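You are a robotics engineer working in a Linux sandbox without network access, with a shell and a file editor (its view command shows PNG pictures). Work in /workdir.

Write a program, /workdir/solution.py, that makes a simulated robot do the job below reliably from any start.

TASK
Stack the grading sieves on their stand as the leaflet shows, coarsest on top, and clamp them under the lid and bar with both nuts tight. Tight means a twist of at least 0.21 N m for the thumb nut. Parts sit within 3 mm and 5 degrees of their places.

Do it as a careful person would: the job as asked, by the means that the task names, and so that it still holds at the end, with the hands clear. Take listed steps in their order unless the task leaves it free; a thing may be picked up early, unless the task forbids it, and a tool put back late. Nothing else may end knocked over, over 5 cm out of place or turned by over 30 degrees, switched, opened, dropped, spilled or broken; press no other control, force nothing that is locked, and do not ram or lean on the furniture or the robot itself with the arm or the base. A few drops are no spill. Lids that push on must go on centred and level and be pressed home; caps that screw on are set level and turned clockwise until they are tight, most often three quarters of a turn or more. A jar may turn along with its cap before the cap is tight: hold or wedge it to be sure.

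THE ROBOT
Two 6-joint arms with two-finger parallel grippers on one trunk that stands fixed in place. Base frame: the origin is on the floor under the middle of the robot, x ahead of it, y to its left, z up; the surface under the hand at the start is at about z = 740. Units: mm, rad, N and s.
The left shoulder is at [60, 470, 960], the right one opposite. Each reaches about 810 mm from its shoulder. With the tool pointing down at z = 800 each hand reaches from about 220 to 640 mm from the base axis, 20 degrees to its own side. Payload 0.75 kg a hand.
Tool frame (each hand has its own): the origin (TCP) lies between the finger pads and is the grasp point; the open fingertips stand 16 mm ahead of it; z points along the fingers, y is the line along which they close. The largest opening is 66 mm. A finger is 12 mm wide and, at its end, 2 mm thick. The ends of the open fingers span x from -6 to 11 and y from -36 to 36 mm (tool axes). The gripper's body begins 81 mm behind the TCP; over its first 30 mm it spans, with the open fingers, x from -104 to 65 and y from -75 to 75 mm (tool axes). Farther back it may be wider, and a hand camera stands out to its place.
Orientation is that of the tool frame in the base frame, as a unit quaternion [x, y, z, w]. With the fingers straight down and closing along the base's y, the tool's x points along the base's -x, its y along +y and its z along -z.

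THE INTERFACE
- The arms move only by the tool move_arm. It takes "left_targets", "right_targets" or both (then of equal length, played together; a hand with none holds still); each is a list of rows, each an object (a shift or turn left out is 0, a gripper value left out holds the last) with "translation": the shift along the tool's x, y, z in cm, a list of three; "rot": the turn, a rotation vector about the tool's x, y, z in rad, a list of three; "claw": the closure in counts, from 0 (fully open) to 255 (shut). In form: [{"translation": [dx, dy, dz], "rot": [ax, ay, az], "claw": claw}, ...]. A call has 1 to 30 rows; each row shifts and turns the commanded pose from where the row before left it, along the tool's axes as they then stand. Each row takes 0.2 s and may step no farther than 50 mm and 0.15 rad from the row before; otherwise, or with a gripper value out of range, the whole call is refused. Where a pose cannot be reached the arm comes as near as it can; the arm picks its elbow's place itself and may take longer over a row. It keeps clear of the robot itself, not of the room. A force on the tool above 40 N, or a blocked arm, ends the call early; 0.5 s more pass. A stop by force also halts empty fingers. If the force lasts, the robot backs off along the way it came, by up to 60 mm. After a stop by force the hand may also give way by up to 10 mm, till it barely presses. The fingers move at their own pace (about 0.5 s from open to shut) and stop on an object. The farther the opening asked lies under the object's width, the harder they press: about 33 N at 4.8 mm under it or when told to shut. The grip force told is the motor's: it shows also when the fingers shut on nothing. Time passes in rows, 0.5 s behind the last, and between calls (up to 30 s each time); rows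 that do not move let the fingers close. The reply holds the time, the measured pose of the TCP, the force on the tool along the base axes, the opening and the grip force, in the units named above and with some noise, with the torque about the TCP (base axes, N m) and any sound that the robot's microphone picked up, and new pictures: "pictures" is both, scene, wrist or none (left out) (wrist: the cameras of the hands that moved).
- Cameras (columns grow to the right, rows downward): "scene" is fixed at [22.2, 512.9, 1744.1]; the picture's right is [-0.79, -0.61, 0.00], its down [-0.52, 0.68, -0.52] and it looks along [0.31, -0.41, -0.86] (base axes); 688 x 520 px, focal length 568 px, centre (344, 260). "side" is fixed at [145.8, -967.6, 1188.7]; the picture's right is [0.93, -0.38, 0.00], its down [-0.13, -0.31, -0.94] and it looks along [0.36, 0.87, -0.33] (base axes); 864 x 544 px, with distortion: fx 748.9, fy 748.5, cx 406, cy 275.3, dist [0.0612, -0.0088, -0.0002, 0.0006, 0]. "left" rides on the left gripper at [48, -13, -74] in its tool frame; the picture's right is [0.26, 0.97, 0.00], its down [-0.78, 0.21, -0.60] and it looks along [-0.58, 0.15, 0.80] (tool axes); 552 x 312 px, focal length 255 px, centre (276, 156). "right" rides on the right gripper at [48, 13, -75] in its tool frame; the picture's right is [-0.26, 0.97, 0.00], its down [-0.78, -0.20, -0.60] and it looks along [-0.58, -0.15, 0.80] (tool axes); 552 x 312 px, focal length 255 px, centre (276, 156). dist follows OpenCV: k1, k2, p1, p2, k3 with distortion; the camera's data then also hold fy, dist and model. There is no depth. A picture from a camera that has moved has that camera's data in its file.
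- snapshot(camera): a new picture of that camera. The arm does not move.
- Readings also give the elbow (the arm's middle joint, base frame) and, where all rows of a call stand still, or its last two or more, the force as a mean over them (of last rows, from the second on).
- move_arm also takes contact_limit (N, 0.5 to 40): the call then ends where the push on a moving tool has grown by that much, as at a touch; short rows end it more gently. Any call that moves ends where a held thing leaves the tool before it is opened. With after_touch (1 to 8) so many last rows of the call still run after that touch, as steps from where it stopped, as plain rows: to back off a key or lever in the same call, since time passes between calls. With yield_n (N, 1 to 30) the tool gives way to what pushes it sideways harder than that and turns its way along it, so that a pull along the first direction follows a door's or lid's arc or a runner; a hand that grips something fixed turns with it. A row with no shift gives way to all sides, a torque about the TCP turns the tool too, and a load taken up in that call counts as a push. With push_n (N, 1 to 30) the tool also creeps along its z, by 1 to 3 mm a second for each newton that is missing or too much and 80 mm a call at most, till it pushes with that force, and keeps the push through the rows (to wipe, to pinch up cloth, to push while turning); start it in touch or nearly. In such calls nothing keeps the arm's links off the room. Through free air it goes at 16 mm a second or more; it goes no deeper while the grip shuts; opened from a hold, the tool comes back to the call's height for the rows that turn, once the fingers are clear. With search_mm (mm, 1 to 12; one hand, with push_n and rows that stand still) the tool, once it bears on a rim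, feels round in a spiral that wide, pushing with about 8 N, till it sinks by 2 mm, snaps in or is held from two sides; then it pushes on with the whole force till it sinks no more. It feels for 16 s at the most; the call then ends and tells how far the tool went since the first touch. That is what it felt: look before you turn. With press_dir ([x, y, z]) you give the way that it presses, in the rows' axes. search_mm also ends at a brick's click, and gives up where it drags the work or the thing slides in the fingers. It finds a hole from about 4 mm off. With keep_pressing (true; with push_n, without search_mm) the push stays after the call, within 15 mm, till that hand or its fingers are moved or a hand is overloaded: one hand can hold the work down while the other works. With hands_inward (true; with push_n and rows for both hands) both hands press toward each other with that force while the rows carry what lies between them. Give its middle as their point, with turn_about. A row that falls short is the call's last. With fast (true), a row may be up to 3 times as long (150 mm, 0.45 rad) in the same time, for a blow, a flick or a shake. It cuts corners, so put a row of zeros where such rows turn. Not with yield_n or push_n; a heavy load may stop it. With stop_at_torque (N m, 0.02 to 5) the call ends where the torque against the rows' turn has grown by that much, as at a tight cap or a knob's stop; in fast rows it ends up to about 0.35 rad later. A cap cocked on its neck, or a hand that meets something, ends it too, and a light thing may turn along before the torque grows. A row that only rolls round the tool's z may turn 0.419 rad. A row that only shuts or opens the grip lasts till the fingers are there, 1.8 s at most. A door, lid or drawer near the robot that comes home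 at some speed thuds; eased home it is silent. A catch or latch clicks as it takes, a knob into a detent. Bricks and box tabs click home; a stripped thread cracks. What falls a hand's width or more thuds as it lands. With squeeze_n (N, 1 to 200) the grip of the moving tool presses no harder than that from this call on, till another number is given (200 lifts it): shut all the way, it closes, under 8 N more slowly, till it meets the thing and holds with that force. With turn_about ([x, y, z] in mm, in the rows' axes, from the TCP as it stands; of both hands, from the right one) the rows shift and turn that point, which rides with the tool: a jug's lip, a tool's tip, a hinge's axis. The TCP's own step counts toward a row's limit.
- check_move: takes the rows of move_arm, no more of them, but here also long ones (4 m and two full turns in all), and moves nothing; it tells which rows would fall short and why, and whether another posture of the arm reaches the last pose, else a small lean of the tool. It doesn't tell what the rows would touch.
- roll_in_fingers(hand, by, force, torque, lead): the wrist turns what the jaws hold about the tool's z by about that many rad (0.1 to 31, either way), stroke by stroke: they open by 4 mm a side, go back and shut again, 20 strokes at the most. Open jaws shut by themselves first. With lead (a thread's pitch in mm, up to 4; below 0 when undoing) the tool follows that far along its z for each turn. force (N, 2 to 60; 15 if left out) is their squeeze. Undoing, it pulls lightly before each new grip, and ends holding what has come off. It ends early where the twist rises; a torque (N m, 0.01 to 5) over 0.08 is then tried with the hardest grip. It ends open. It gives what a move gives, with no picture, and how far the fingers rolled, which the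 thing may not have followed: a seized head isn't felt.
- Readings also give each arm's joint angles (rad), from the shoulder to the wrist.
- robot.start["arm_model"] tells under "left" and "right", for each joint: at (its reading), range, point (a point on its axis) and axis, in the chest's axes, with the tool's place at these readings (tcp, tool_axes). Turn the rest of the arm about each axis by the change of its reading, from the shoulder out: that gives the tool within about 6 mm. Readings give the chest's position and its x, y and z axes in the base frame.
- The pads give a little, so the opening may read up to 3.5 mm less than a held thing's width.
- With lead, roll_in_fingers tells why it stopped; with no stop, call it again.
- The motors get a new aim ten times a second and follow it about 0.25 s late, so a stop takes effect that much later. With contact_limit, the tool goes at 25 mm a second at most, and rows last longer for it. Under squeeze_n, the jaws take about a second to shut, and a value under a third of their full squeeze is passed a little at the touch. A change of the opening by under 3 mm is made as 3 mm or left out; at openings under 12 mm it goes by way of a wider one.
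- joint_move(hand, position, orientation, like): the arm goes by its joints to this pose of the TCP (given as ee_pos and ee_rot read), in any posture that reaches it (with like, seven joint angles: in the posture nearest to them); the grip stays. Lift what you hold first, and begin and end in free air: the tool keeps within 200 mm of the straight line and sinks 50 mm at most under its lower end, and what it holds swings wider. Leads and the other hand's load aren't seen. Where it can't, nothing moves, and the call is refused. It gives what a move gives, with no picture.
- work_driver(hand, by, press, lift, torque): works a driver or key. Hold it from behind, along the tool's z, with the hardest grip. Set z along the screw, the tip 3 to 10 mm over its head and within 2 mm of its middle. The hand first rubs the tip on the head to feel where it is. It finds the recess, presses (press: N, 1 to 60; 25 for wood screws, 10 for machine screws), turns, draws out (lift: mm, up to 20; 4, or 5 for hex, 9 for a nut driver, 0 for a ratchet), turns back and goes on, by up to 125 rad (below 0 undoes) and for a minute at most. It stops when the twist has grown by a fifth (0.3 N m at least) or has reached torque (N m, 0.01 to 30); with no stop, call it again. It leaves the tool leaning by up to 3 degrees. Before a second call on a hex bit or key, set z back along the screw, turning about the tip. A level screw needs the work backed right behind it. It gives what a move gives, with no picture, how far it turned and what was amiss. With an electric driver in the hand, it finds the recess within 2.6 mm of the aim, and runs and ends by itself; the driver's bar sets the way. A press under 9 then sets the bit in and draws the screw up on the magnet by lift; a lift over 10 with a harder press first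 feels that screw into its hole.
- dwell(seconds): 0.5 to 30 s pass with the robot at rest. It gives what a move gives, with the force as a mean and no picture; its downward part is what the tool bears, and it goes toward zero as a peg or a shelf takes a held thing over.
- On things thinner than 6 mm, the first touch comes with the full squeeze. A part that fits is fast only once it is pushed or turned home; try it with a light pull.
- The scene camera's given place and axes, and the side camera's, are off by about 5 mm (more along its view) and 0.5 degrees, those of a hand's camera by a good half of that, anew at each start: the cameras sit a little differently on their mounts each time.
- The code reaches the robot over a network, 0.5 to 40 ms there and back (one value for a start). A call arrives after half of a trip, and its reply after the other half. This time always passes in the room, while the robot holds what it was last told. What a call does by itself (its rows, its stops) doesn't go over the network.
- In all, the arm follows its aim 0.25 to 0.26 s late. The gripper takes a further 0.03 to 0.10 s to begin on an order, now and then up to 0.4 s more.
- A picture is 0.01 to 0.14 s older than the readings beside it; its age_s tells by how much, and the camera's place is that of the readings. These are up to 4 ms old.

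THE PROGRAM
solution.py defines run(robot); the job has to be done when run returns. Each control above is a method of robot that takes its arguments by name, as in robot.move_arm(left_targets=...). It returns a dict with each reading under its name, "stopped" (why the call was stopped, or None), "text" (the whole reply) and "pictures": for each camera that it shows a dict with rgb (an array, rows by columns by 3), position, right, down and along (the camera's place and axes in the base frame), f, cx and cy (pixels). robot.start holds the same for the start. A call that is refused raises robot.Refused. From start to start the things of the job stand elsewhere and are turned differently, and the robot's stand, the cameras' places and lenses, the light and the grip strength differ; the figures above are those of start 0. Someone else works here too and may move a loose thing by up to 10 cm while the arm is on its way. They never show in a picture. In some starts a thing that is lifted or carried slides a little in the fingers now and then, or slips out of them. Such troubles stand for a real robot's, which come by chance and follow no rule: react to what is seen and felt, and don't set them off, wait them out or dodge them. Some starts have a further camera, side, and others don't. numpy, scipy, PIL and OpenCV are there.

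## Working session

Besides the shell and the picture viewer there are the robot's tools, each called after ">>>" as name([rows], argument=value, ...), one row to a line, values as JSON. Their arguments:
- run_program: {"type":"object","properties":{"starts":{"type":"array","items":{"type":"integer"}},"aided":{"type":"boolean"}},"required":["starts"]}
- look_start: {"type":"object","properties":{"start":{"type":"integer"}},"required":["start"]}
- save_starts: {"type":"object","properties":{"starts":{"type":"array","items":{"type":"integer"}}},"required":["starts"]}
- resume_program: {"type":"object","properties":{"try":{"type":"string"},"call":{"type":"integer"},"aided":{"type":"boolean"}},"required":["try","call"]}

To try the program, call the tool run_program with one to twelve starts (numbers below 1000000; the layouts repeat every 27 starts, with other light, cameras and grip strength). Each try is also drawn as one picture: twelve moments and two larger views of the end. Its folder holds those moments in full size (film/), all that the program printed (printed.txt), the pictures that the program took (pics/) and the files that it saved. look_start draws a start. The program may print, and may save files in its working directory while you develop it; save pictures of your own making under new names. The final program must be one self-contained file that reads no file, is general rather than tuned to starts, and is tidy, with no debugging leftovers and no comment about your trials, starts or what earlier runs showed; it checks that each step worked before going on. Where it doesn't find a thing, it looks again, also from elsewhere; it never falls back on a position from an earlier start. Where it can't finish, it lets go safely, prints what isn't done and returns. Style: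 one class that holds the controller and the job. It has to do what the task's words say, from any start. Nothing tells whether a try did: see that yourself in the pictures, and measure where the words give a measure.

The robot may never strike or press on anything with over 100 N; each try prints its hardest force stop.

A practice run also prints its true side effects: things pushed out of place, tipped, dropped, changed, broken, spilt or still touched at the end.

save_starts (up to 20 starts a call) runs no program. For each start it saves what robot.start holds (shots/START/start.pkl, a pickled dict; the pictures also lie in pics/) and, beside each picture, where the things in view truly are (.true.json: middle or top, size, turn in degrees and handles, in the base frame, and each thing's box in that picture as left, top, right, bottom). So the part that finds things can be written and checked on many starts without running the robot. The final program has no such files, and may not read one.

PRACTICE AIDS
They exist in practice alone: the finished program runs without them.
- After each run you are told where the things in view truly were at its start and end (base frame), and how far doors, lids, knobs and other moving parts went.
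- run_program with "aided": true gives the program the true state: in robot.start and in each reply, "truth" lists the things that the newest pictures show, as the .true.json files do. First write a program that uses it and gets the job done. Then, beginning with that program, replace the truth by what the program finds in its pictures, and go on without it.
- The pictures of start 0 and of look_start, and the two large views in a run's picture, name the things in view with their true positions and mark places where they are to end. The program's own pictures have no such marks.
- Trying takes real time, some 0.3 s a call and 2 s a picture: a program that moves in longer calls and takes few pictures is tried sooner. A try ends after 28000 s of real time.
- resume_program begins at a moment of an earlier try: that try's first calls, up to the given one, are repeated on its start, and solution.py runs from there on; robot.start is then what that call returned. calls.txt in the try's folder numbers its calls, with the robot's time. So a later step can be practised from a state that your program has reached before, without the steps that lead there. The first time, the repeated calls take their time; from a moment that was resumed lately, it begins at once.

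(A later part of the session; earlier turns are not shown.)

```bash
cd /workdir && cat src/a_kin.py src/b_shapes.py src/c_motion.py
```

```text
"""Stack the grading sieves on their stand and clamp them under the lid and bar.

Lengths are in mm, angles in rad, and places in the robot's base frame.
"""
from types import SimpleNamespace

import cv2
import numpy as np
from scipy import ndimage
from scipy.spatial.transform import Rotation

UP = np.array([0.0, 0.0, 1.0])
DEG = np.pi / 180

# The arms: six driven joints each, mirrored about the robot's middle.
DRIVEN = [0, 1, 3, 4, 5, 6]
UPPER_ARM = np.array([60.0, 0.0, 300.0])
FOREARM, HAND = 300.0, 199.7
MIDWAY = np.array([0, -0.26, 1.625, 0, 0.185, 0])     # the middle of each joint's range
SWING = np.array([2.9, 1.44, 1.275, 2.9, 1.935, 2.95])  # and how far it turns to either side
PLAY = np.array([2, 14, 8, 4, 3, 4]) / 1000         # how far friction keeps each joint behind its aim
SAG = np.array([0, 21, 4, 1.5, 3, -2]) / 1000       # and how far the arm's weight does
FINE = np.array([1, 0, 0, 1, 1, 1])                 # the joints that follow small moves
STILL = {'rot': [0, 0, 0]}


def turn(axis, angle):
    """Rotation matrices about x, y or z (axis 0, 1 or 2) for one angle or many."""
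    angle = np.asarray(angle, float)
    i, j = (axis + 1) % 3, (axis + 2) % 3
    matrix = np.zeros(angle.shape + (3, 3))
    matrix[..., axis, axis] = 1
    matrix[..., i, i] = matrix[..., j, j] = np.cos(angle)
    matrix[..., j, i] = np.sin(angle)
    matrix[..., i, j] = -np.sin(angle)
    return matrix


def from_vector(vector):
    return Rotation.from_rotvec(vector).as_matrix()


def to_vector(matrix):
    return Rotation.from_matrix(matrix).as_rotvec()


def unit(vector):
    return vector / (np.linalg.norm(vector, axis=-1, keepdims=True) + 1e-12)


def heading(vector):
    return np.arctan2(vector[1], vector[0])


def level(angle):
    """The horizontal unit vector with this heading."""
    return np.array([np.cos(angle), np.sin(angle), 0.0])


def wrap(angle, period=2 * np.pi):
    return (angle + period / 2) % period - period / 2


def apart(a, b):
    """Horizontal distance."""
    return np.hypot(a[0] - b[0], a[1] - b[1])


def pointing(yaw, lean=0.0, bank=0.0):
    """Tool axes: fingers down, camera looking along yaw, fingertips swung that way by lean."""
    return turn(2, yaw) @ turn(1, -lean) @ turn(0, bank) @ np.diag([-1.0, 1.0, -1.0])


def links(arm, joints):
    """TCP, tool axes, and a point on and the direction of each joint's axis."""
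    q = np.moveaxis(np.asarray(joints, float), -1, 0)
    frames = [turn(2, arm.sign * q[0])]
    for axis, angle in ((1, q[1]), (1, q[2]), (2, arm.sign * q[3]), (1, q[4]), (2, arm.sign * q[5])):
        frames.append(frames[-1] @ turn(axis, angle))
    elbow = arm.shoulder + frames[1] @ UPPER_ARM
    wrist = elbow + FOREARM * frames[2][..., 2]
    pivots = [arm.shoulder, arm.shoulder, elbow, wrist, wrist, wrist]
    axes = [arm.sign * f[..., 2] if k in (0, 3, 5) else f[..., 1] for k, f in enumerate(frames)]
    return wrist + HAND * frames[5][..., 2], frames[5], pivots, axes


def forward(arm, joints):
    return links(arm, joints)[:2]


def jacobian(arm, joints, point):
    """How a point that rides with the tool shifts and turns with each joint."""
    _, _, pivots, axes = links(arm, joints)
    axes = np.array(axes)
    return np.hstack([np.cross(axes, point - np.array(pivots)), axes]).T


def inverse(arm, place, axes):
    """The elbow-up joint angles for a tool pose, or None where it is out of reach."""
    wrist = place - HAND * axes[:, 2] - arm.shoulder
    upper, crank = np.linalg.norm(UPPER_ARM), np.arctan2(UPPER_ARM[0], UPPER_ARM[2])
    cosine = (wrist @ wrist - upper ** 2 - FOREARM ** 2) / (2 * upper * FOREARM)
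    if abs(cosine) >= 1:
        return None
    bend, waist = np.arccos(cosine), heading(wrist)
    lift = np.arctan2(np.hypot(*wrist[:2]), wrist[2]) - np.arctan2(FOREARM * np.sin(bend), upper + FOREARM * cosine)
    rest = (turn(2, waist) @ turn(1, lift + bend)).T @ axes
    roll = wrap(np.arctan2(rest[1, 2], rest[0, 2]), np.pi)
    rest = turn(2, -roll) @ rest
    pitch, spin = np.arctan2(rest[0, 2], rest[2, 2]), np.arctan2(rest[1, 0], rest[1, 1])
    joints = np.array([arm.sign * waist, lift - crank, bend + crank, arm.sign * roll, pitch, arm.sign * spin])
    return joints if (abs(joints - MIDWAY) < SWING).all() else None


def camera_pose(picture):
    u, _, v = np.linalg.svd(np.array([picture['right'], picture['down'], picture['along']]).T)
    return np.array(picture['position'], float), u @ v


def upright(direction):
    """The least turn that makes this direction point straight up."""
    axis = np.cross(direction, UP)
    return from_vector(unit(axis) * np.arctan2(np.linalg.norm(axis), direction[2]))


def tilt(axes):
    return np.arccos(np.clip(axes[2, 2], -1, 1))


# Colours as points in the plane of hue and saturation, after white balance.
PAINTS = {
    'table': (-0.165, 0.17), 'board': (0.30, 0.20), 'grey': (0.01, 0.01),
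    'purple': (-0.01, -0.48), 'blue': (-0.44, -0.41), 'green': (-0.28, 0.46),
    'yellow': (0.53, 0.58), 'orange': (0.71, 0.31), 'red': (0.80, 0.05),
}
LABELS = list(PAINTS)
TABLE_RGB = np.array([0.735, 1.0, 0.80])
SIEVES = ['purple', 'blue', 'green', 'yellow', 'orange', 'red']     # finest to coarsest

# The things, each measured from the middle of its foot.
TABLE, BOARD = 740.0, 748.0
RADIUS, BORE, RIM, LEDGE, SKIRT = 49.1, 46.2, 29.0, 9.7, 7.0
PITCH = RIM - SKIRT
BASE, POST, COLLAR, STUD, STUD_RADIUS = np.array([95.0, 65.0, 20.0]), 72.0, 201.0, 229.0, 3.5
BAR, BAR_LIFT = np.array([88.0, 13.0, 10.0]), 7.0
LID_RADIUS, LID_TOP, KNOB_RADIUS, KNOB_TOP = 50.0, 8.0, 13.5, 25.0
NUT_RADIUS, NUT_TOP, NUT_HEAD = 15.0, 16.0, 10.0
MIDDLE = {'sieve': 18.0, 'pan': 18.0, 'lid': 8.0, 'bar': 8.0, 'nut': 10.0, 'stand': 20.0, 'studs': 215.0}
OPENING = {'sieve': 30.0, 'pan': 30.0, 'lid': 52.0, 'bar': 50.0, 'nut': 55.0}    # of the fingers, to take each
GRIPPED = {'sieve': 0.4, 'pan': 0.4, 'lid': 18.0, 'bar': 18.0, 'nut': 20.0}     # the least opening with each between them
STEP = {'pan': 20.0, 'sieve': PITCH, 'lid': PITCH, 'nut': 17.0}   # from its support's foot to each one's
DEPTH = {'pan': 4.0, 'sieve': SKIRT, 'lid': SKIRT, 'bar': 28.0, 'nut': 11.0}        # how far each goes into or over it
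NUT_REACH = 548.0       # from a shoulder, with the hand upright over a stud
CAUGHT = {'pan': 3.0, 'sieve': 4.0, 'lid': 3.5, 'bar': 4.0, 'nut': 4.2}          # standing higher than this, it has caught
STROKE, TWIST = 5.6, 0.26       # one turn of the wrist on a nut, and the torque (N m) that ends it
PIVOT = 61.0            # pulled by one post, the stand turns about a point this far beyond its middle
LEANS = np.array([0, 10, -10, 20, -20, 30, -30, 42, -42, 55]) * DEG
STEEPEST = {'pan': 0.55, 'sieve': 0.55, 'lid': 0.75, 'bar': 0.55, 'nut': 0.2}       # lean of the hand that seats each
# Postures for the first look round: bearing, reach, height, yaw, lean and bank.
SURVEY = [(15, 250, 1040, -30, -10, 0), (12, 420, 1040, -25, -10, 0), (30, 300, 1030, -20, -10, 15),
          (55, 330, 1030, 0, -10, 0), (55, 480, 1030, -80, 0, 15), (45, 480, 1040, 0, -5, -10),
          (35, 520, 1030, -150, 0, 0), (15, 480, 1030, -70, 0, 0), (8, 500, 1030, 90, 0, 0), (10, 330, 1030, 60, -10, -15)]

# The grid of the plan views of the table.
CELL = 3.0
GRID_X, GRID_Y = np.meshgrid(np.arange(150, 1000, CELL), np.arange(-800, 1000, CELL), indexing='ij')


def chroma(rgb):
    red, green, blue = np.moveaxis(rgb, -1, 0)
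    return np.stack([red - (green + blue) / 2, 0.866 * (green - blue)], -1) / (rgb.max(-1, keepdims=True) + 2)


def likeness(rgb, test):
    """How much pixels look like the inner side of an edge of this sort."""
    if test in ('dark', 'light', 'shade'):
        return np.log((rgb.mean(-1) if test == 'shade' else rgb.min(-1)) + 10) * (-1 if test == 'dark' else 1)
    colour = chroma(rgb)
    if test in SIEVES:
        paint = np.array(PAINTS[test])
        along, off = colour @ unit(paint), colour @ unit(paint[::-1] * [1, -1])
        pale = np.clip((along - 2.5 * abs(off)) / 0.2, 0, 1)
        return 0.6 * pale + 0.5 * np.maximum(1 - np.linalg.norm(colour - paint, axis=-1) / 0.5, 0)
    like = np.maximum(1 - np.linalg.norm(colour - PAINTS['grey'], axis=-1) / 0.22, 0)
    return 0.6 * like - np.log(rgb.max(-1) + 10) if test == 'black' else like


def sample(image, pixels):
    """An image's values at any array of (column, row) places."""
    flat = pixels.reshape(-1, 2).astype(np.float32)
    padded = np.resize(flat, (len(flat) // 1000 + 1, 1000, 2))
    values = cv2.remap(image, padded, None, cv2.INTER_LINEAR, borderMode=cv2.BORDER_REPLICATE)
    return values.reshape(-1, *image.shape[2:])[:len(flat)].reshape(pixels.shape[:-1] + image.shape[2:])


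def circle(radius, height, middle=(0.0, 0.0), count=72):
    """An outline is an array of [point, tangent, way out of the surface] rows."""
    out = turn(2, np.arange(count) * 2 * np.pi / count)[..., 0]
    return np.stack([radius * out + [*middle, height], np.cross(UP, out), out], 1)


def lobes():
    """The outline of a thumb nut's top."""
    angles = np.arange(64) * np.pi / 32
    points = (14.75 + 0.65 * np.cos(8 * angles))[:, None] * turn(2, angles)[..., 0] + NUT_TOP * UP
    along = unit(np.roll(points, -1, 0) - np.roll(points, 1, 0))
    return np.stack([points, along, np.cross(along, UP)], 1)


def line(start, end, out, spacing=5):
    start, end = np.array(start, float), np.array(end, float)
    count = max(3, int(np.linalg.norm(end - start) / spacing))
    points = start + np.outer((np.arange(count) + 0.5) / count, end - start)
    return np.stack(np.broadcast_arrays(points, unit(end - start), np.array(out, float)), 1)


def faces(outline, eye):
    return np.einsum('ij,ij->i', outline[:, 2], eye - outline[:, 0]) > 0


def wall(top, drop, eye):
    """The silhouette of an upright wall: its foot where it faces the eye, else its top."""
    outline = top.copy()
    outline[faces(top, eye), 0, 2] -= drop
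    return outline


def hollow(top, bottom, eye):
    """The silhouette of the inside of a round wall, less what its near side hides."""
    top, bottom, radius = top * [[1], [1], [-1]], bottom * [[1], [1], [-1]], np.hypot(*top[0, 0, :2])
    outline = np.where(faces(top, eye)[:, None, None], bottom, top)
    points = outline[:, 0]
    at_rim = points + (eye - points) * ((top[0, 0, 2] - points[:, 2]) / (eye[2] - points[:, 2]))[:, None]
    return outline[np.hypot(*at_rim[:, :2].T) < radius + 0.01]


def rectangle(size, end_spacing=5):
    x, y, z = size
    return np.vstack([line((k * x, -y, z), (k * x, y, z), (k, 0, 0), end_spacing) for k in (1, -1)]
                     + [line((-x, k * y, z), (x, k * y, z), (0, k, 0)) for k in (1, -1)])


def stud(middle, eye):
    """The silhouette of a stud and the collar under it."""
    side = unit(np.cross(UP, eye - [*middle, 0]))
    tip, collar = circle(STUD_RADIUS - 0.5, STUD, middle, 12), circle(8.7, COLLAR, middle, 28)
    flanks = [line(k * STUD_RADIUS * side + [*middle, COLLAR + 7], k * STUD_RADIUS * side + [*middle, STUD - 1], k * side, 2)
              for k in (1, -1)]
    return np.vstack(flanks + [tip[~faces(tip, eye)], wall(collar[abs(collar[:, 2] @ side) > 0.55], 5, eye)])


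def outlines(part, eye):
    """The edges that a part shows to an eye in its own frame, each with the test that finds it."""
    if part.kind in ('sieve', 'pan'):
        inside = hollow(circle(BORE, RIM - 0.3), circle(BORE, LEDGE), eye)
        chamfer = circle(BORE, RIM - 1.3) * [[1], [1], [-1]]
        paint, near = part.name if part.kind == 'sieve' else 'light', inside[:, 0, 2] > LEDGE
        return [(paint, wall(circle(RADIUS, RIM), PITCH - 0.5, eye)), (paint, inside[near]), ('shade', inside[~near]),
                ('shade', chamfer[faces(chamfer, eye)])]
    if part.kind == 'lid':
        return [('light', wall(circle(LID_RADIUS, LID_TOP), 2, eye)),
                ('dark', wall(circle(KNOB_RADIUS, KNOB_TOP, count=36), KNOB_TOP - LID_TOP, eye))]
    if part.kind == 'bar':
        top = rectangle(BAR, 3)
        return [('grey', top[~faces(top, eye)]), ('light', top[faces(top, eye)])] + [
            ('dark', circle(4.2, BAR[2], (x, 0), 10)) for x in (POST, -POST)]
    if part.kind == 'nut':
        return [('black', wall(lobes(), NUT_HEAD, eye)), ('dark', circle(4.3, NUT_TOP, count=24))]
    if part.kind == 'studs':
        return [('grey', stud((x, 0), eye)) for x in (POST, -POST)]
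    top = rectangle(BASE - [1, 1, 0])
    return [('grey', top[~faces(top, eye)]),
            ('dark', np.vstack([wall(circle(51.7, BASE[2] + 4), 4, eye), hollow(circle(47.3, BASE[2] + 4), circle(47.3, BASE[2]), eye)]))]


def stencil(kind, yaw):
    """Where a part's own colour lies in a plan view, and where the table shows around it."""
    reach = {'stand': 150, 'bar': 114, 'nut': 36}.get(kind, 78)
    x, y = np.mgrid[-reach:reach + 1:CELL, -reach:reach + 1:CELL]
    along, across = np.abs(x * np.cos(yaw) + y * np.sin(yaw)), np.abs(y * np.cos(yaw) - x * np.sin(yaw))
    if kind in ('stand', 'bar'):
        size = BASE if kind == 'stand' else BAR
        beyond = np.maximum(along - size[0], across - size[1])
    else:
        beyond = np.hypot(x, y) - (NUT_RADIUS if kind == 'nut' else RADIUS)
    if kind == 'sieve':
        return abs(beyond + 1) < 2.5, (beyond < -25) | (abs(beyond - 22) < 5)
    return beyond < -3, abs(beyond - 13) < 5


def finger(width, side):
    """The corners of one finger in the tool frame."""
    corners = np.array([[-7, 0, 17], [7, 0, 17], [-7, 3, 17], [7, 3, 17], [-24, 0, -58], [24, 0, -58],
                        [-25, 24, -45], [25, 24, -45], [-25, 26, -68], [25, 26, -68]], float)
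    return (corners + [0, width / 2, 0]) * [1, side, 1]


def hand_balls(arm, width):
    """Balls (x, y, z, radius) that fill the gripper, the first four of them its fingertips."""
    half = width / 2
    balls = [(0, k * (half + y), z, r) for y, z, r in ((1, 11, 5), (4, -2, 9), (7, -18, 13)) for k in (1, -1)]
    balls += [(j * x, k * (half + 11), z, 15) for x, z in ((8, -36), (11, -58)) for j in (1, -1) for k in (1, -1)]
    balls += [(x, y, -94, 19) for x in (13, -13) for y in (-60, -30, 0, 30, 60)]
    balls += [(-8, 0, -125, 30), (0, 0, -165, 32), (0, 0, -200, 35), (50, 13 * arm.sign, -85, 16)]
    return np.array(balls + [(-60, 0, -120, 23), (-85, 0, -112, 27), (-103, 0, -105, 25)], float)


def part_balls(part):
    """Balls that fill a part, in its own frame."""
    if part.kind == 'nut':
        return np.array([[0, 0, 12, 15.0]])
    if part.kind == 'bar':
        return np.array([[x, 0, 9, 13] for x in np.linspace(-76, 76, 9)])
    radius = 8 if part.kind == 'lid' else 14
    return np.column_stack([circle(RADIUS - radius, radius, count=16)[:, 0], np.full(16, radius)])


def hull(part):
    """Points that enclose a part, in its own frame."""
    if part.kind == 'bar':
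        return np.vstack([rectangle(BAR * [1, 1, k])[:, 0] for k in (0, 1)])
    rings = {'nut': ((8, 0), (NUT_RADIUS, NUT_TOP - NUT_HEAD), (NUT_RADIUS, NUT_TOP)),
             'lid': ((BORE, 0), (LID_RADIUS, LID_TOP), (KNOB_RADIUS, KNOB_TOP))}.get(
        part.kind, ((BORE, 0), (RADIUS, SKIRT), (RADIUS, RIM)))
    return np.vstack([circle(*ring)[:, 0] for ring in rings])


def lean_cost(lean):
    return 3 * abs(lean) + 20 * max(abs(lean) - 0.55, 0)


def towed(pivot, path, side):
    """The stand's places and yaws as one post is led along a path (or along many) and the pivot trails it."""
    ways = []
    for post in path:
        ways.append(unit(post - pivot))
        pivot = post - (POST + PIVOT) * ways[-1]
    ways = np.array(ways)
    return path - POST * ways, np.arctan2(side * ways[..., 1], side * ways[..., 0])


def prism(place, top, radius, size=(0, 0), yaw=0.0):
    """An upright obstacle: a rectangle of this half size, widened all round by the radius."""
    return [place[0], place[1], top, radius, size[0], size[1], yaw]


def prism_gap(points, prisms):
    """The level distance from each point to each prism, below zero inside."""
    x, y, _, radius, half_x, half_y, yaw = np.asarray(prisms, float).reshape(-1, 7).T
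    dx, dy = points[..., :1] - x, points[..., 1:2] - y
    along = abs(dx * np.cos(yaw) + dy * np.sin(yaw)) - half_x
    across = abs(dy * np.cos(yaw) - dx * np.sin(yaw)) - half_y
    return np.hypot(np.maximum(along, 0), np.maximum(across, 0)) + np.minimum(np.maximum(along, across), 0) - radius


def footprint(part):
    yaw = heading(part.axes[:, 0])
    if part.kind in ('stand', 'bar'):
        size = BASE if part.kind == 'stand' else BAR
        return prism(part.place, part.place[2] + size[2], 0, size, yaw)
    radius, height = (NUT_RADIUS, NUT_TOP) if part.kind == 'nut' else (RADIUS, RIM)
    return prism(part.place, part.place[2] + height + radius * np.sin(tilt(part.axes)), radius + 1)


def at_cells(image, points):
    """A plan view's values under these points."""
    rows = np.clip(np.rint((points[..., 0] - GRID_X[0, 0]) / CELL), 0, image.shape[0] - 1).astype(int)
    columns = np.clip(np.rint((points[..., 1] - GRID_Y[0, 0]) / CELL), 0, image.shape[1] - 1).astype(int)
    return image[rows, columns]


def patches(mask, least_area):
    """A mask's large patches, each as a mask of its own."""
    labels = ndimage.label(ndimage.binary_opening(mask, iterations=4))[0]
    return [labels == index + 1 for index in np.flatnonzero(np.bincount(labels.ravel())[1:] * CELL ** 2 > least_area)]


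def bounds(mask):
    """The smallest rectangle round a mask, as a prism."""
    middle, size, angle = cv2.minAreaRect(np.float32([GRID_X[mask], GRID_Y[mask]]).T.copy())
    return prism(middle, 0, 0, np.array(size) / 2 + CELL / 2, angle * DEG)


class SieveStacker:
    """Sees the table, moves the arms and does the job. A step that fails raises RuntimeError."""

    def __init__(self, robot):
        self.robot, self.now = robot, robot.start
        self.arms = [self.new_arm('left', -1), self.new_arm('right', 1)]
        self.stand = self.new_part('stand', 'stand')
        self.layers = [self.new_part('pan', 'pan')] + [self.new_part('sieve', name) for name in SIEVES]
        self.layers += [self.new_part('lid', 'lid'), self.new_part('bar', 'bar')]
        self.nuts = [self.new_part('nut', name) for name in ('first nut', 'second nut')]
        self.parts = self.layers + self.nuts
        self.held = None            # the part in a hand and its pose in that tool's frame
        self.active = self.arms[0]  # the arm whose turn it is
        self.observer = None        # the arm whose camera last measured the stack
        self.room = None            # the table, the boards and what stands on them
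        self.gains, self.sightings = {}, []

    def new_arm(self, name, sign):
        arm = SimpleNamespace(name=name, sign=sign, shoulder=np.array([60.0, -470.0 * sign, 960.0]),
                              error=np.zeros(12), sense=np.zeros(6), offset=None, parked=False, unsure=True)
        arm.aim, arm.sent = self.reading(arm), self.read_pose(arm)
        tcp, tool = forward(arm, arm.aim)
        eye, axes = camera_pose(self.now['pictures'][name])
        arm.mount = tool.T @ (eye - tcp), tool.T @ axes
        return arm

    @staticmethod
    def new_part(kind, name):
        return SimpleNamespace(kind=kind, name=name, place=None, axes=np.eye(3), mark=None,
                               lost=False, relays=0, seated=False, side=0, tight=False)

    # ----- readings -----

    def reading(self, arm):
        return np.array(self.now[arm.name + '_joint angles'])[DRIVEN]

    def read_pose(self, arm):
        return np.array(self.now[arm.name + '_ee_pos']), Rotation.from_quat(self.now[arm.name + '_ee_rot']).as_matrix()

    def opening(self, arm):
        return self.now[arm.name + '_width']

    def joints(self, arm):
        """The joint angles with their zero errors taken out."""
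        return self.reading(arm) + arm.error[:6]

    def pose(self, arm):
        return forward(arm, self.joints(arm))

    # ----- moving -----

    def send(self, arm, rows, **options):
        """Play rows on one arm; False if they were cut short."""
        for first in range(0, len(rows), 30):
            self.now = self.robot.move_arm(**{arm.name + '_targets': rows[first:first + 30]}, **options)
            if self.now['stopped']:
                arm.aim, arm.sent, arm.sense, arm.unsure = self.reading(arm), self.read_pose(arm), np.zeros(6), True
                if self.held and 'left the tool' in self.now['stopped']:
                    self.lose()
                return False
        return True

    def resume(self, arm):
        """In free air, make the robot's commanded pose the one that the rows are reckoned from, if that is in doubt."""
        if arm.unsure:
            arm.unsure = False
            self.now = self.robot.joint_move(hand=arm.name, position=list(arm.sent[0]), like=list(np.insert(arm.aim, 2, 0)),
                                             orientation=list(Rotation.from_matrix(arm.sent[1]).as_quat()))

    def drive(self, arm, aims, step=40.0, **options):
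        """Command a run of joint angles, as rows no longer than step."""
        rows = []
        for aim in aims:
            places, axes = forward(arm, np.linspace(arm.aim, aim, 13))
            shift = np.linalg.norm(np.diff(places, axis=0), axis=1).max()
            swing = np.linalg.norm(to_vector(axes[:-1].transpose(0, 2, 1) @ axes[1:]), axis=1).max()
            count = int(12 * max(shift / step, swing / 0.135)) + 1
            for place, tool in zip(*forward(arm, np.linspace(arm.aim, aim, count + 1)[1:])):
                rows.append({'translation': list(arm.sent[1].T @ (place - arm.sent[0]) / 10),
                             'rot': list(to_vector(arm.sent[1].T @ tool))})
                arm.sent = place, tool
            arm.aim = aim
        return self.send(arm, rows, **options)

    @staticmethod
    def load(arm, joints):
        """How much each joint's sag and friction grow with the arm's reach."""
        return np.array([1, apart(links(arm, joints)[2][3], arm.shoulder) / 500, 1, 1, 1, 1])

    def move(self, arm, path, step=40.0, **options):
        """Go through true joint angles, aiming each joint ahead by its sag and friction."""
        aims, last = [], self.joints(arm)
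        for joints in path:
            if joints is None:
                raise RuntimeError(f'the {arm.name} arm cannot reach that far')
            sense = np.where(abs(joints - last) > 0.003, np.sign(joints - last), arm.sense)
            if (sense != arm.sense).any():
                aims.append(last - arm.error[:6] + (sense * PLAY - SAG) * self.load(arm, last))
            aims.append(joints - arm.error[:6] + (sense * PLAY - SAG) * self.load(arm, joints))
            arm.sense, last = sense, joints
        arm.parked = False
        return self.drive(arm, aims, step, **options)

    def slide(self, arm, place, axes, step=15.0, **options):
        """Go to a pose in a straight line."""
        start, tool = self.pose(arm)
        swing = to_vector(axes @ tool.T)
        shares = np.linspace(0, 1, int(np.linalg.norm(place - start) / 30) + 2)[1:]
        path = [inverse(arm, start + share * (place - start), from_vector(share * swing) @ tool) for share in shares]
        return self.move(arm, path, step, **options)

    def nudge(self, arm, change, **options):
        """Turn joints by small angles, taking up the play of those that reverse."""
        sense = np.where(change != 0, np.sign(change), arm.sense)
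        play = 0.7 * (sense - arm.sense) * PLAY * self.load(arm, arm.aim)
        arm.sense = sense
        return self.drive(arm, [arm.aim + change + play], 15.0, **options)

    def settle(self, arm, place, axes, across=1.0, height=2.0, point=np.zeros(3), yaw=0.03, tries=6):
        """Bring a point of the tool to its place within these limits, moving as few of the sticky joints as will do."""
        weights = np.array([1 / across, 1 / across, 1 / height, 50, 50, 1.4 / yaw])
        for _ in range(tries):
            tcp, tool = self.pose(arm)
            miss = np.r_[place + axes @ point - tcp - tool @ point, to_vector(axes @ tool.T)] * weights
            if np.hypot(*miss[:2]) < 1 and abs(miss[2]) < 1 and abs(miss[3:]).max() < 1.4:
                return True
            rows = jacobian(arm, self.joints(arm), tcp + tool @ point) * weights[:, None]
            choices = []
            for choice in range(1, 64):
                used = rows * (choice >> np.arange(6) & 1)
                change = np.linalg.solve(used.T @ used + np.eye(6), used.T @ miss)
                jitter = used * np.array([2, 3, 3, 3, 3, 2]) / 1000
                choices.append((((used @ change - miss) ** 2).sum() + (jitter ** 2).sum(), change))
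            change = min(choices, key=lambda choice: choice[0])[1]
            if not self.nudge(arm, change * min(1, 0.06 / max(abs(change).max(), 1e-6))):
                break
        return False

    def fine_moves(self, arm):
        """The joint changes that shift the held part by 1 mm along x, y and z; the level ones by the finer joints alone."""
        rows = jacobian(arm, self.joints(arm), self.held_pose().place)
        fine = np.linalg.pinv(rows * np.c_[[1, 1, 0.3, 30, 30, 150]] * FINE)
        return np.array([fine[:, 0] * FINE, fine[:, 1] * FINE, np.linalg.pinv(rows)[:, 2]])

    def sway(self, arm, shift):
        """Move the held part sideways by a few millimetres at most."""
        self.nudge(arm, unit(shift) * min(np.linalg.norm(shift), 4) @ self.fine_moves(arm))

    def feel(self, arm, width):
        """Press down lightly and let the robot feel round for a hole."""
        place, axes = arm.sent
        if self.send(arm, [STILL] * 2, push_n=5, search_mm=width, press_dir=list(-self.pose(arm)[1][2])):
            arm.sent, arm.unsure = (np.r_[place[:2], self.read_pose(arm)[0][2]], axes), True
            arm.aim = inverse(arm, *arm.sent)

    def roll(self, arm, angle, pace, **options):
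        """Turn the tool about its own axis, clockwise as seen from the wrist; False if it was stopped."""
        count, aim = int(abs(angle) / pace) + 1, arm.aim
        arm.aim, arm.sent = aim + [0, 0, 0, 0, 0, arm.sign * angle], (arm.sent[0], arm.sent[1] @ turn(2, angle))
        if self.send(arm, [{'rot': [0, 0, angle / count]}] * count, **options):
            return True
        self.drive(arm, [np.r_[aim[:5], arm.aim[5]]])
        return False

    def set_fingers(self, arm, width, squeeze=200):
        """Open the fingers to about this width, or shut them; gives the opening that results."""
        self.send(arm, [{'claw': int(np.clip(255 * (1 - width / 66), 0, 255))}, STILL], squeeze_n=squeeze)
        return self.opening(arm)

    def look(self, arm):
        self.send(arm, [STILL], pictures='wrist')
        return self.develop(self.now, arm.name)

    def overlook(self):
        return self.develop(self.robot.snapshot(camera='scene'), 'scene')

    @staticmethod
    def posture(arm, bearing, reach, height, yaw=0, lean=0, bank=0):
        """Joint angles for a pose told from the shoulder, its angles in degrees toward the robot's middle."""
        place = arm.shoulder * [1, 1, 0] + reach * level(arm.sign * bearing * DEG) + height * UP
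        return inverse(arm, place, pointing(arm.sign * (bearing + yaw) * DEG, lean * DEG, arm.sign * bank * DEG))

    def park(self, arm):
        if not arm.parked:
            self.travel(arm, self.posture(arm, 15, 250, 1040))
            arm.parked = arm.unsure = True

    def take_turn(self, arm):
        """Get the other arm out of this one's way."""
        for other in self.arms:
            if other is not arm:
                self.park(other)
        self.active = arm
```

```bash
cd /workdir && cat src/d_vision.py
```

```text
    # ----- pictures -----

    def develop(self, reply, camera):
        """Turn a camera's picture into a view: balanced colours, colour labels and the fingers' mask."""
        picture = reply['pictures'][camera]
        rgb = cv2.GaussianBlur(picture['rgb'].astype(np.float32), (0, 0), 0.6)
        rgb *= self.white_balance(camera, rgb)
        view = SimpleNamespace(rgb=rgb, focal=picture['f'], arm=None,
                               centre=np.array([picture['cx'], picture['cy']]) - 0.5,
                               free=np.pad(np.ones(np.array(rgb.shape[:2]) - 6, np.uint8), 3))
        smooth = cv2.GaussianBlur(chroma(rgb), (0, 0), 0.5)
        view.label = np.uint8(np.linalg.norm(smooth[..., None, :] - np.float32(list(PAINTS.values())), axis=-1).argmin(-1))
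        view.eye, view.axes = camera_pose(picture)
        for arm in self.arms:
            if arm.name == camera:
                view.arm, view.joints, view.width = arm, self.reading(arm), self.opening(arm)
                self.aim_view(view)
                self.mask_fingers(view)
        return view

    def white_balance(self, camera, rgb):
        """The gains that give the table top its known colour, kept as a running median for each camera."""
        pixels = rgb[::3, ::3].reshape(-1, 3)
        pixels = pixels[(pixels[:, 1] > 45) & (pixels[:, 1] < 230)]
        ratios = pixels / pixels[:, 1:2]
        ratios = ratios[(ratios[:, 0] < 0.87) & (ratios[:, 2] < 0.93)]
        mode, near = TABLE_RGB, []
        for reach in (0.14, 0.1, 0.06, 0.06):
            near = ratios[np.linalg.norm(ratios - mode, axis=1) < reach]
            mode = np.median(near, 0) if len(near) else mode
        gains = self.gains.setdefault(camera, [])
        if len(near) > 300:
            gains.append(TABLE_RGB / mode)
        return np.float32(np.median(gains, 0) if gains else np.ones(3))

    def aim_view(self, view):
        """Place a hand's view by the present calibration."""
        arm = view.arm
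        view.tcp, view.tool = forward(arm, view.joints + arm.error[:6])
        view.eye = view.tcp + view.tool @ (arm.mount[0] + arm.error[6:9])
        view.axes = view.tool @ from_vector(arm.error[9:]) @ arm.mount[1]

    def mask_fingers(self, view):
        covered = np.zeros_like(view.free)
        for side in (1, -1):
            corners = finger(view.width, side)
            points = (corners[:, None] + np.linspace(0, 1, 25)[:, None, None, None] * (corners - corners[:, None]))
            pixels, depth = self.project(view, view.tcp + points.reshape(-1, 3) @ view.tool.T)
            cv2.fillConvexPoly(covered, cv2.convexHull(np.int32(pixels[depth > 8])), 1)
        dark = (view.label == LABELS.index('grey')) | (view.rgb.max(-1) < 45)
        view.free &= 1 - cv2.dilate(cv2.dilate(covered, np.ones((15, 15))) & dark | cv2.erode(covered, np.ones((15, 15))),
                                    np.ones((5, 5)))

    @staticmethod
    def project(view, points):
        seen = (points - view.eye) @ view.axes
        return seen[..., :2] / np.maximum(seen[..., 2:], 1) * view.focal + view.centre, seen[..., 2]

    def visible(self, view, points):
        pixels, depth = self.project(view, points)
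        return (depth > 20) & (sample(view.free, np.clip(pixels, -5, 5000)) > 0)

    # ----- finding things in plan views -----

    def plan_view(self, views, height, paints):
        """The share of each group of paints at each cell of a level plane, and how well the cell was seen."""
        points = np.dstack([GRID_X, GRID_Y, np.full(GRID_X.shape, height)]).astype(np.float32)
        shares, seen = np.zeros((len(paints),) + GRID_X.shape, np.float32), np.zeros(GRID_X.shape, np.float32)
        for view in views:
            pixels, depth = self.project(view, points)
            pixels = np.clip(pixels, -5, 5000).astype(np.float32)
            label = cv2.remap((view.label + 1) * view.free, pixels, None, cv2.INTER_NEAREST)
            steep = (view.eye[2] - height) / np.linalg.norm(points - view.eye, axis=-1)
            weight = np.where((label > 0) & (depth > 20) & (steep > 0.45), steep ** 6, 0)
            seen += weight
            for share, group in zip(shares, paints):
                share += weight * np.isin(label, [LABELS.index(paint) + 1 for paint in group])
        return shares / np.maximum(seen, 1e-6), seen

    def candidates(self, part, views, near=None, reach=130):
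        """The likeliest poses of a part that lies on the table, best first."""
        paint = part.name if part.kind == 'sieve' else 'grey'
        height = (TABLE + BOARD) / 2 + (MIDDLE[part.kind] if part.kind != 'bar' else 18)
        (own, bare), seen = self.plan_view(views, height, [[paint], ['table', 'board']])
        seen = np.float32(seen > 0)
        if part.kind == 'sieve':
            own, bare = cv2.dilate(own, np.ones((3, 3))) * seen, (1 - own) * seen
        yaws = np.arange(0, 180, 6) * DEG if part.kind in ('stand', 'bar') else [0.0]
        scores = []
        for yaw in yaws:
            score = 1
            for image, kernel in zip((own, bare), stencil(part.kind, yaw)):
                kernel = np.float32(kernel / kernel.sum())
                score = score * cv2.filter2D(image, -1, kernel) / (0.7 * cv2.filter2D(seen, -1, kernel) + 0.3)
            scores.append(score)
        best, which = np.max(scores, 0), np.argmax(scores, 0)
        if near is not None:
            best[np.hypot(GRID_X - near[0], GRID_Y - near[1]) > reach] = 0
        found = []
        while len(found) < 5 and best.max() > 0.3:
            cell = np.unravel_index(best.argmax(), best.shape)
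            place = np.array([GRID_X[cell], GRID_Y[cell], 0.0])
            place[2] = self.surface(place) + (BAR_LIFT if part.kind == 'bar' else 0)
            found.append(SimpleNamespace(place=place, axes=turn(2, yaws[which[cell]]), score=float(best[cell])))
            best[np.hypot(GRID_X - place[0], GRID_Y - place[1]) < (25 if part.kind == 'nut' else 70)] = 0
        return found

    # ----- fitting outlines -----

    def edges(self, view, part, place, axes, window):
        """Edges across the part's outline within so many pixels: how good, how far off, and how a move shifts them."""
        steps = np.arange(-window - 2, window + 2.1, 0.5)
        scores, misses, rows, total = [], [], [], 0
        for test, outline in outlines(part, axes.T @ (view.eye - place)):
            total += len(outline)
            outline = outline @ axes.T
            outline = outline[self.visible(view, place + outline[:, 0])] if len(outline) else outline
            if not len(outline):
                continue
            points = place + outline[:, 0]
            pixels, depth = self.project(view, points)
            along = self.project(view, points + (0.4 if part.kind == 'nut' else 1.0) * outline[:, 1])[0] - pixels
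            normals = unit(along[:, ::-1] * [1, -1])
            normals *= np.sign(((self.project(view, points + 0.1 * outline[:, 2])[0] - pixels) * normals).sum(1))[:, None]
            across = pixels[:, None] + steps[:, None] * normals[:, None]
            rgb = np.median([sample(view.rgb, across + k * along[:, None]) for k in (-1.8, -0.9, 0, 0.9, 1.8)], 0)
            change = np.linalg.norm(rgb[:, 2:] - rgb[:, :-2], axis=2)
            before, peak, after = change[:, 2:-4], change[:, 3:-3], change[:, 4:-2]
            like = likeness(rgb, test)
            drop = like[:, :-8] - like[:, 8:]
            found = (peak >= before) & (peak >= after) & (drop > 0.1) & (sample(view.free, across)[:, 4:-4] > 0)
            scores.append(found * np.sqrt(peak) * np.minimum(drop, 0.8))
            misses.append(steps[4:-4] + 0.25 * (before - after) / np.minimum(before - 2 * peak + after, -1e-6))
            lever = np.column_stack([normals * view.focal, -((pixels - view.centre) * normals).sum(1)])
            lever = lever / depth[:, None] @ view.axes.T
            rows.append(np.hstack([lever, np.cross(outline[:, 0] - MIDDLE[part.kind] * axes[:, 2], lever)]))
        if sum(map(len, rows)) < 12:
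            return None
        return SimpleNamespace(score=np.vstack(scores), miss=np.vstack(misses), rows=np.vstack(rows), steps=steps[4:-4], total=total)

    @staticmethod
    def likeliest_move(edges, spread):
        """The move of a part, out of many tried, that lays most of its outline on edges."""
        random = np.random.default_rng(0)
        score = edges.score / (0.6 * edges.score.max(1, keepdims=True) + 0.6)
        moves, scatter = np.zeros((1, 6)), 1.3
        for blur in np.geomspace(max(edges.steps[-1] / 6, 1.2), 0.8, 4):
            moves = moves[random.integers(len(moves), size=1500)] + scatter * random.normal(size=(1500, 6))
            field = (score[:, None] * np.exp(-0.5 * ((edges.steps[:, None] - edges.steps) / blur) ** 2)).max(2)
            index = np.rint(2 * (edges.rows @ spread @ moves.T - edges.steps[0])).astype(int) + 1
            value = np.take_along_axis(np.pad(field, ((0, 0), (1, 1))), index.clip(0, len(edges.steps) + 1), 1).sum(0)
            moves, scatter = moves[np.argsort(0.4 * (moves ** 2).sum(1) - value)[:25]], scatter * 0.42
        return spread @ moves[0]

    def fit(self, view, part, guess, spread):
        """Fit a part's outline to a view. spread: the shifts and turns from the guess that are still likely."""
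        spread, offset = np.diag(spread) if np.ndim(spread) == 1 else spread, MIDDLE[part.kind] * UP
        prior = np.linalg.inv(spread @ spread.T)
        middle, axes, moved = guess.place + guess.axes @ offset, guess.axes, np.zeros(6)
        widest = np.clip(3 * abs(spread[:3]).max() * view.focal / np.linalg.norm(middle - view.eye), 5, 32)
        for stage, window in enumerate((widest, widest / 2 + 2, 3.0, 2.5)):
            edges = self.edges(view, part, middle - axes @ offset, axes, window)
            if edges is None or edges.score.any(1).sum() < 12:
                return None
            if stage < 2:
                step = self.likeliest_move(edges, spread / (1 + stage))
            else:
                found = edges.score.any(1)
                pick = (edges.score * np.exp(-0.5 * (edges.steps / window) ** 2))[found].argmax(1)
                miss, rows = edges.miss[found, pick], edges.rows[found]
                step, scale = np.zeros(6), window * 0.3
                for _ in range(6):
                    weight = 1 / (1 + ((miss - rows @ step) / scale) ** 2) ** 2 / scale ** 2
                    information = rows.T @ (rows * weight[:, None]) + prior
                    step = np.linalg.solve(information, rows.T @ (weight * miss) - prior @ moved)
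            middle, axes, moved = middle + step[:3], from_vector(step[3:]) @ axes, moved + step
        good = (abs(miss - rows @ step) < 1.0).sum()
        return SimpleNamespace(place=middle - axes @ offset, axes=axes, middle=middle, doubt=np.linalg.inv(information),
                               match=good / len(found), share=good / edges.total, view=view)

    # ----- calibration -----

    def remember(self, part, fit):
        """Keep where a hand's camera saw a resting part, as evidence for the calibration."""
        view = fit.view
        ray = view.axes.T @ (fit.middle - view.eye)
        doubt = view.axes.T @ fit.doubt[:3, :3] @ view.axes * 2 + np.outer(ray, ray) * 0.008 ** 2
        doubt += np.eye(3) * (0.5 ** 2 + ray @ ray * 0.002 ** 2)
        self.sightings.append(SimpleNamespace(view=SimpleNamespace(arm=view.arm, joints=view.joints), ray=ray,
                                              whiten=np.linalg.cholesky(np.linalg.inv(doubt)).T, mark=part.mark))

    def calibrate(self):
        """Find the joints' zero errors and the cameras' seats that make all the sightings agree."""
        marks = list({id(s.mark): s.mark for s in self.sightings}.values())
        column = {id(mark): 24 + 3 * k for k, mark in enumerate(marks)}
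        spread = np.tile(np.r_[np.array([1.5, 1.5, 2, 3, 3, 3]) * DEG, [2.0] * 3, [0.3 * DEG] * 3], 2)
        for softness in (30, 10, 4, 2.5, 2.5):
            size = 24 + 3 * len(marks)
            normal, right = np.zeros((size, size)), np.zeros(size)
            normal[:24, :24] = np.diag(spread ** -2)
            right[:24] = -np.concatenate([arm.error for arm in self.arms]) * spread ** -2
            for mark in marks:
                k = column[id(mark)]
                sure = np.array([100.0, 100.0, mark.doubt]) ** -2
                sure[2] /= 1 + ((mark.height - mark.point[2]) / mark.doubt / softness) ** 2
                normal[k:k + 3, k:k + 3] += np.diag(sure)
                right[k + 2] += sure[2] * (mark.height - mark.point[2])
            for sighting in self.sightings:
                view, arm, point = sighting.view, sighting.view.arm, sighting.mark.point
                self.aim_view(view)
                whiten = sighting.whiten @ view.axes.T
                miss = whiten @ (point - view.eye - view.axes @ sighting.ray)
                rows = whiten @ np.hstack([jacobian(arm, view.joints + arm.error[:6], point)[:3], view.tool,
                                           np.cross(view.tool.T, point - view.eye).T, -np.eye(3)])
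                weight = 1 / (1 + miss @ miss / softness ** 2)
                index = np.r_[12 * self.arms.index(arm) + np.arange(12), column[id(sighting.mark)] + np.arange(3)]
                normal[np.ix_(index, index)] += weight * rows.T @ rows
                right[index] += weight * rows.T @ miss
                sighting.miss = np.linalg.norm(miss)
            step = np.linalg.solve(normal, right)
            for k, arm in enumerate(self.arms):
                arm.error = arm.error + step[12 * k:12 * k + 12]
            for mark in marks:
                mark.point = mark.point + step[column[id(mark)]:][:3]
        self.doubt = np.sqrt(np.diag(np.linalg.inv(normal))[:24])

    # ----- knowing where things are -----

    def sight(self, view, part, guess, spread=(5, 5, 4, 0.08, 0.08, 0.06), least=0.3):
        """A fit that is good enough to trust, with at least this share of the outline seen, or None."""
        spins = turn(2, np.array([0, 15, 30] if part.kind == 'nut' else [0]) * DEG)
        fits = [self.fit(view, part, SimpleNamespace(place=guess.place, axes=guess.axes @ spin), spread) for spin in spins]
        fit = max(filter(None, fits), key=lambda fit: fit.share, default=None)
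        if fit is None or fit.match < 0.4 or fit.share < least:
            return None
        if part.kind not in ('bar', 'stand', 'studs'):
            fit.axes = from_vector(np.cross(guess.axes[:, 2], fit.axes[:, 2])) @ guess.axes
        if part.kind in ('pan', 'lid') and least >= 0.3:
            knob, disc = (np.median(sample(view.rgb, self.project(view, fit.place + ring[:, 0] @ fit.axes.T)[0]))
                          for ring in (circle(8, KNOB_TOP - 3), circle(32, LID_TOP)))
            if (knob < 0.55 * disc) != (part.kind == 'lid'):
                return None
        return fit

    def sight_lying(self, view, part, guess, least=0.2):
        """A fit of a resting part: lying flat, unless it clearly does not."""
        flat = SimpleNamespace(place=guess.place, axes=upright(guess.axes[:, 2]) @ guess.axes)
        if not self.on_stand(guess.place):
            flat.place = guess.place * [1, 1, 0] + (self.surface(guess.place) + (BAR_LIFT if part.kind == 'bar' else 0)) * UP
        fits = [self.sight(view, part, flat, (5, 5, 2, 0.004, 0.004, 0.1), least=least),
                self.sight(view, part, guess, (5, 5, 4, 0.15, 0.15, 0.1), least=least)]
        return max(filter(None, fits), key=lambda fit: fit.share * (1.12 if fit is fits[0] else 1), default=None)

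    def hunt(self, views, part, reach, least=0.25):
        """The best fit of an upright part within this reach of where it was, or None."""
        steps = np.arange(-reach, reach + 1, 20)
        yaws = np.arange(-1 - reach // 40, 2 + reach // 40) * 0.17 if part.kind in ('bar', 'stand') else [0]
        guesses = [SimpleNamespace(place=part.place + [x, y, 0], axes=turn(2, yaw) @ part.axes)
                   for x in steps for y in steps for yaw in yaws]
        spread = (7, 7, 0.3 if part.kind == 'bar' else 2, 0.005, 0.005, 0.06)
        fits = [self.sight(view, part, guess, spread, least) for view in views for guess in guesses]
        return max(filter(None, fits), key=lambda fit: fit.share * fit.match, default=None)

    def locate(self, part, views, near=None):
        """Search the views for a part that lies on the table; True if it was found."""
        best, most = [], 0.0
        for guess in self.candidates(part, views, near):
            others = [footprint(other) for other in self.things() if other is not part]
            if part.kind == 'nut' and prism_gap(guess.place, others).min(initial=99) < 4:
                continue
            spread = (6, 6, 4, 0.1, 0.1, 0.08) if part.kind != 'stand' else (6, 6, 2, 0.01, 0.01, 0.08)
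            fits = [fit for fit in (self.sight(view, part, guess, spread) for view in views) if fit]
            evidence = guess.score * max((fit.share * fit.match for fit in fits), default=0)
            if evidence > most:
                best, most = fits, evidence
        if best:
            self.accept(part, best, anew=True)
        return bool(best)

    def accept(self, part, fits, anew=False):
        """Take a part's pose from its surest fit, and let the hands' fits count toward the calibration."""
        fit = min(fits, key=lambda fit: np.trace(fit.doubt[:3, :3]) + (0 if fit.view.arm else 100))
        if anew or part.mark is None or apart(fit.middle, part.mark.point) > 8:
            part.mark = SimpleNamespace(point=fit.middle, height=fit.middle[2], doubt=50.0)
        part.place, part.axes = fit.place, fit.axes
        self.rest_mark(part)
        for fit in fits:
            if fit.view.arm:
                self.remember(part, fit)

    def rest_mark(self, part):
        """Tell the calibration how high a part must lie, where that is known."""
        reach = {'nut': NUT_RADIUS, 'bar': 0, 'stand': 0}.get(part.kind, RADIUS - 3)
        low, high = self.surface(part.place, -0.3 * reach), self.surface(part.place, reach)
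        rest = (low + high) / 2 + (BAR_LIFT if part.kind == 'bar' else 0)
        if abs(part.place[2] - rest) < 12:
            part.mark.height = rest + MIDDLE[part.kind]
            part.mark.doubt = 1.0 if low == high and self.room else 4.0

    def sweep(self, arm):
        """Views of the table from all over an arm's side."""
        self.take_turn(arm)
        views = []
        for pose in SURVEY:
            self.travel(arm, self.posture(arm, *pose))
            views.append(self.look(arm))
        return views

    def survey(self):
        """Calibrate the arms on the sieves, then find everything and map the room."""
        for arm in self.arms:
            self.move(arm, [self.lifted(arm, self.joints(arm), 1035), self.posture(arm, 15, 250, 1040)])
            arm.parked = True
        views = [view for arm in self.arms for view in self.sweep(arm)]
        self.understand(views, [self.overlook()])

    def understand(self, views, fixed):
        for part in self.layers[1:7]:
            fits = [self.sight(view, part, guess, (8, 8, 12, 0.08, 0.08, 0.01)) for view in views
                    if (view.label == LABELS.index(part.name)).sum() > 150 for guess in self.candidates(part, [view])[:1]]
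            fits = [fit for fit in fits if fit]
            if fits:
                point = np.median([fit.middle for fit in fits], 0)
                part.mark = SimpleNamespace(point=point, height=BOARD - 1 + MIDDLE['sieve'], doubt=3.0)
                for fit in fits:
                    self.remember(part, fit)
        for _ in range(2):
            self.calibrate()
            self.sightings = []
            for view in views:
                self.aim_view(view)
            for part in [self.stand] + self.parts:
                part.place = None
            for part in [self.stand] + self.parts:
                self.locate(part, views) or self.locate(part, fixed)
            self.map_room(views + fixed)
        self.calibrate()
        for part in self.things():
            part.place = part.mark.point - MIDDLE[part.kind] * part.axes[:, 2]
```

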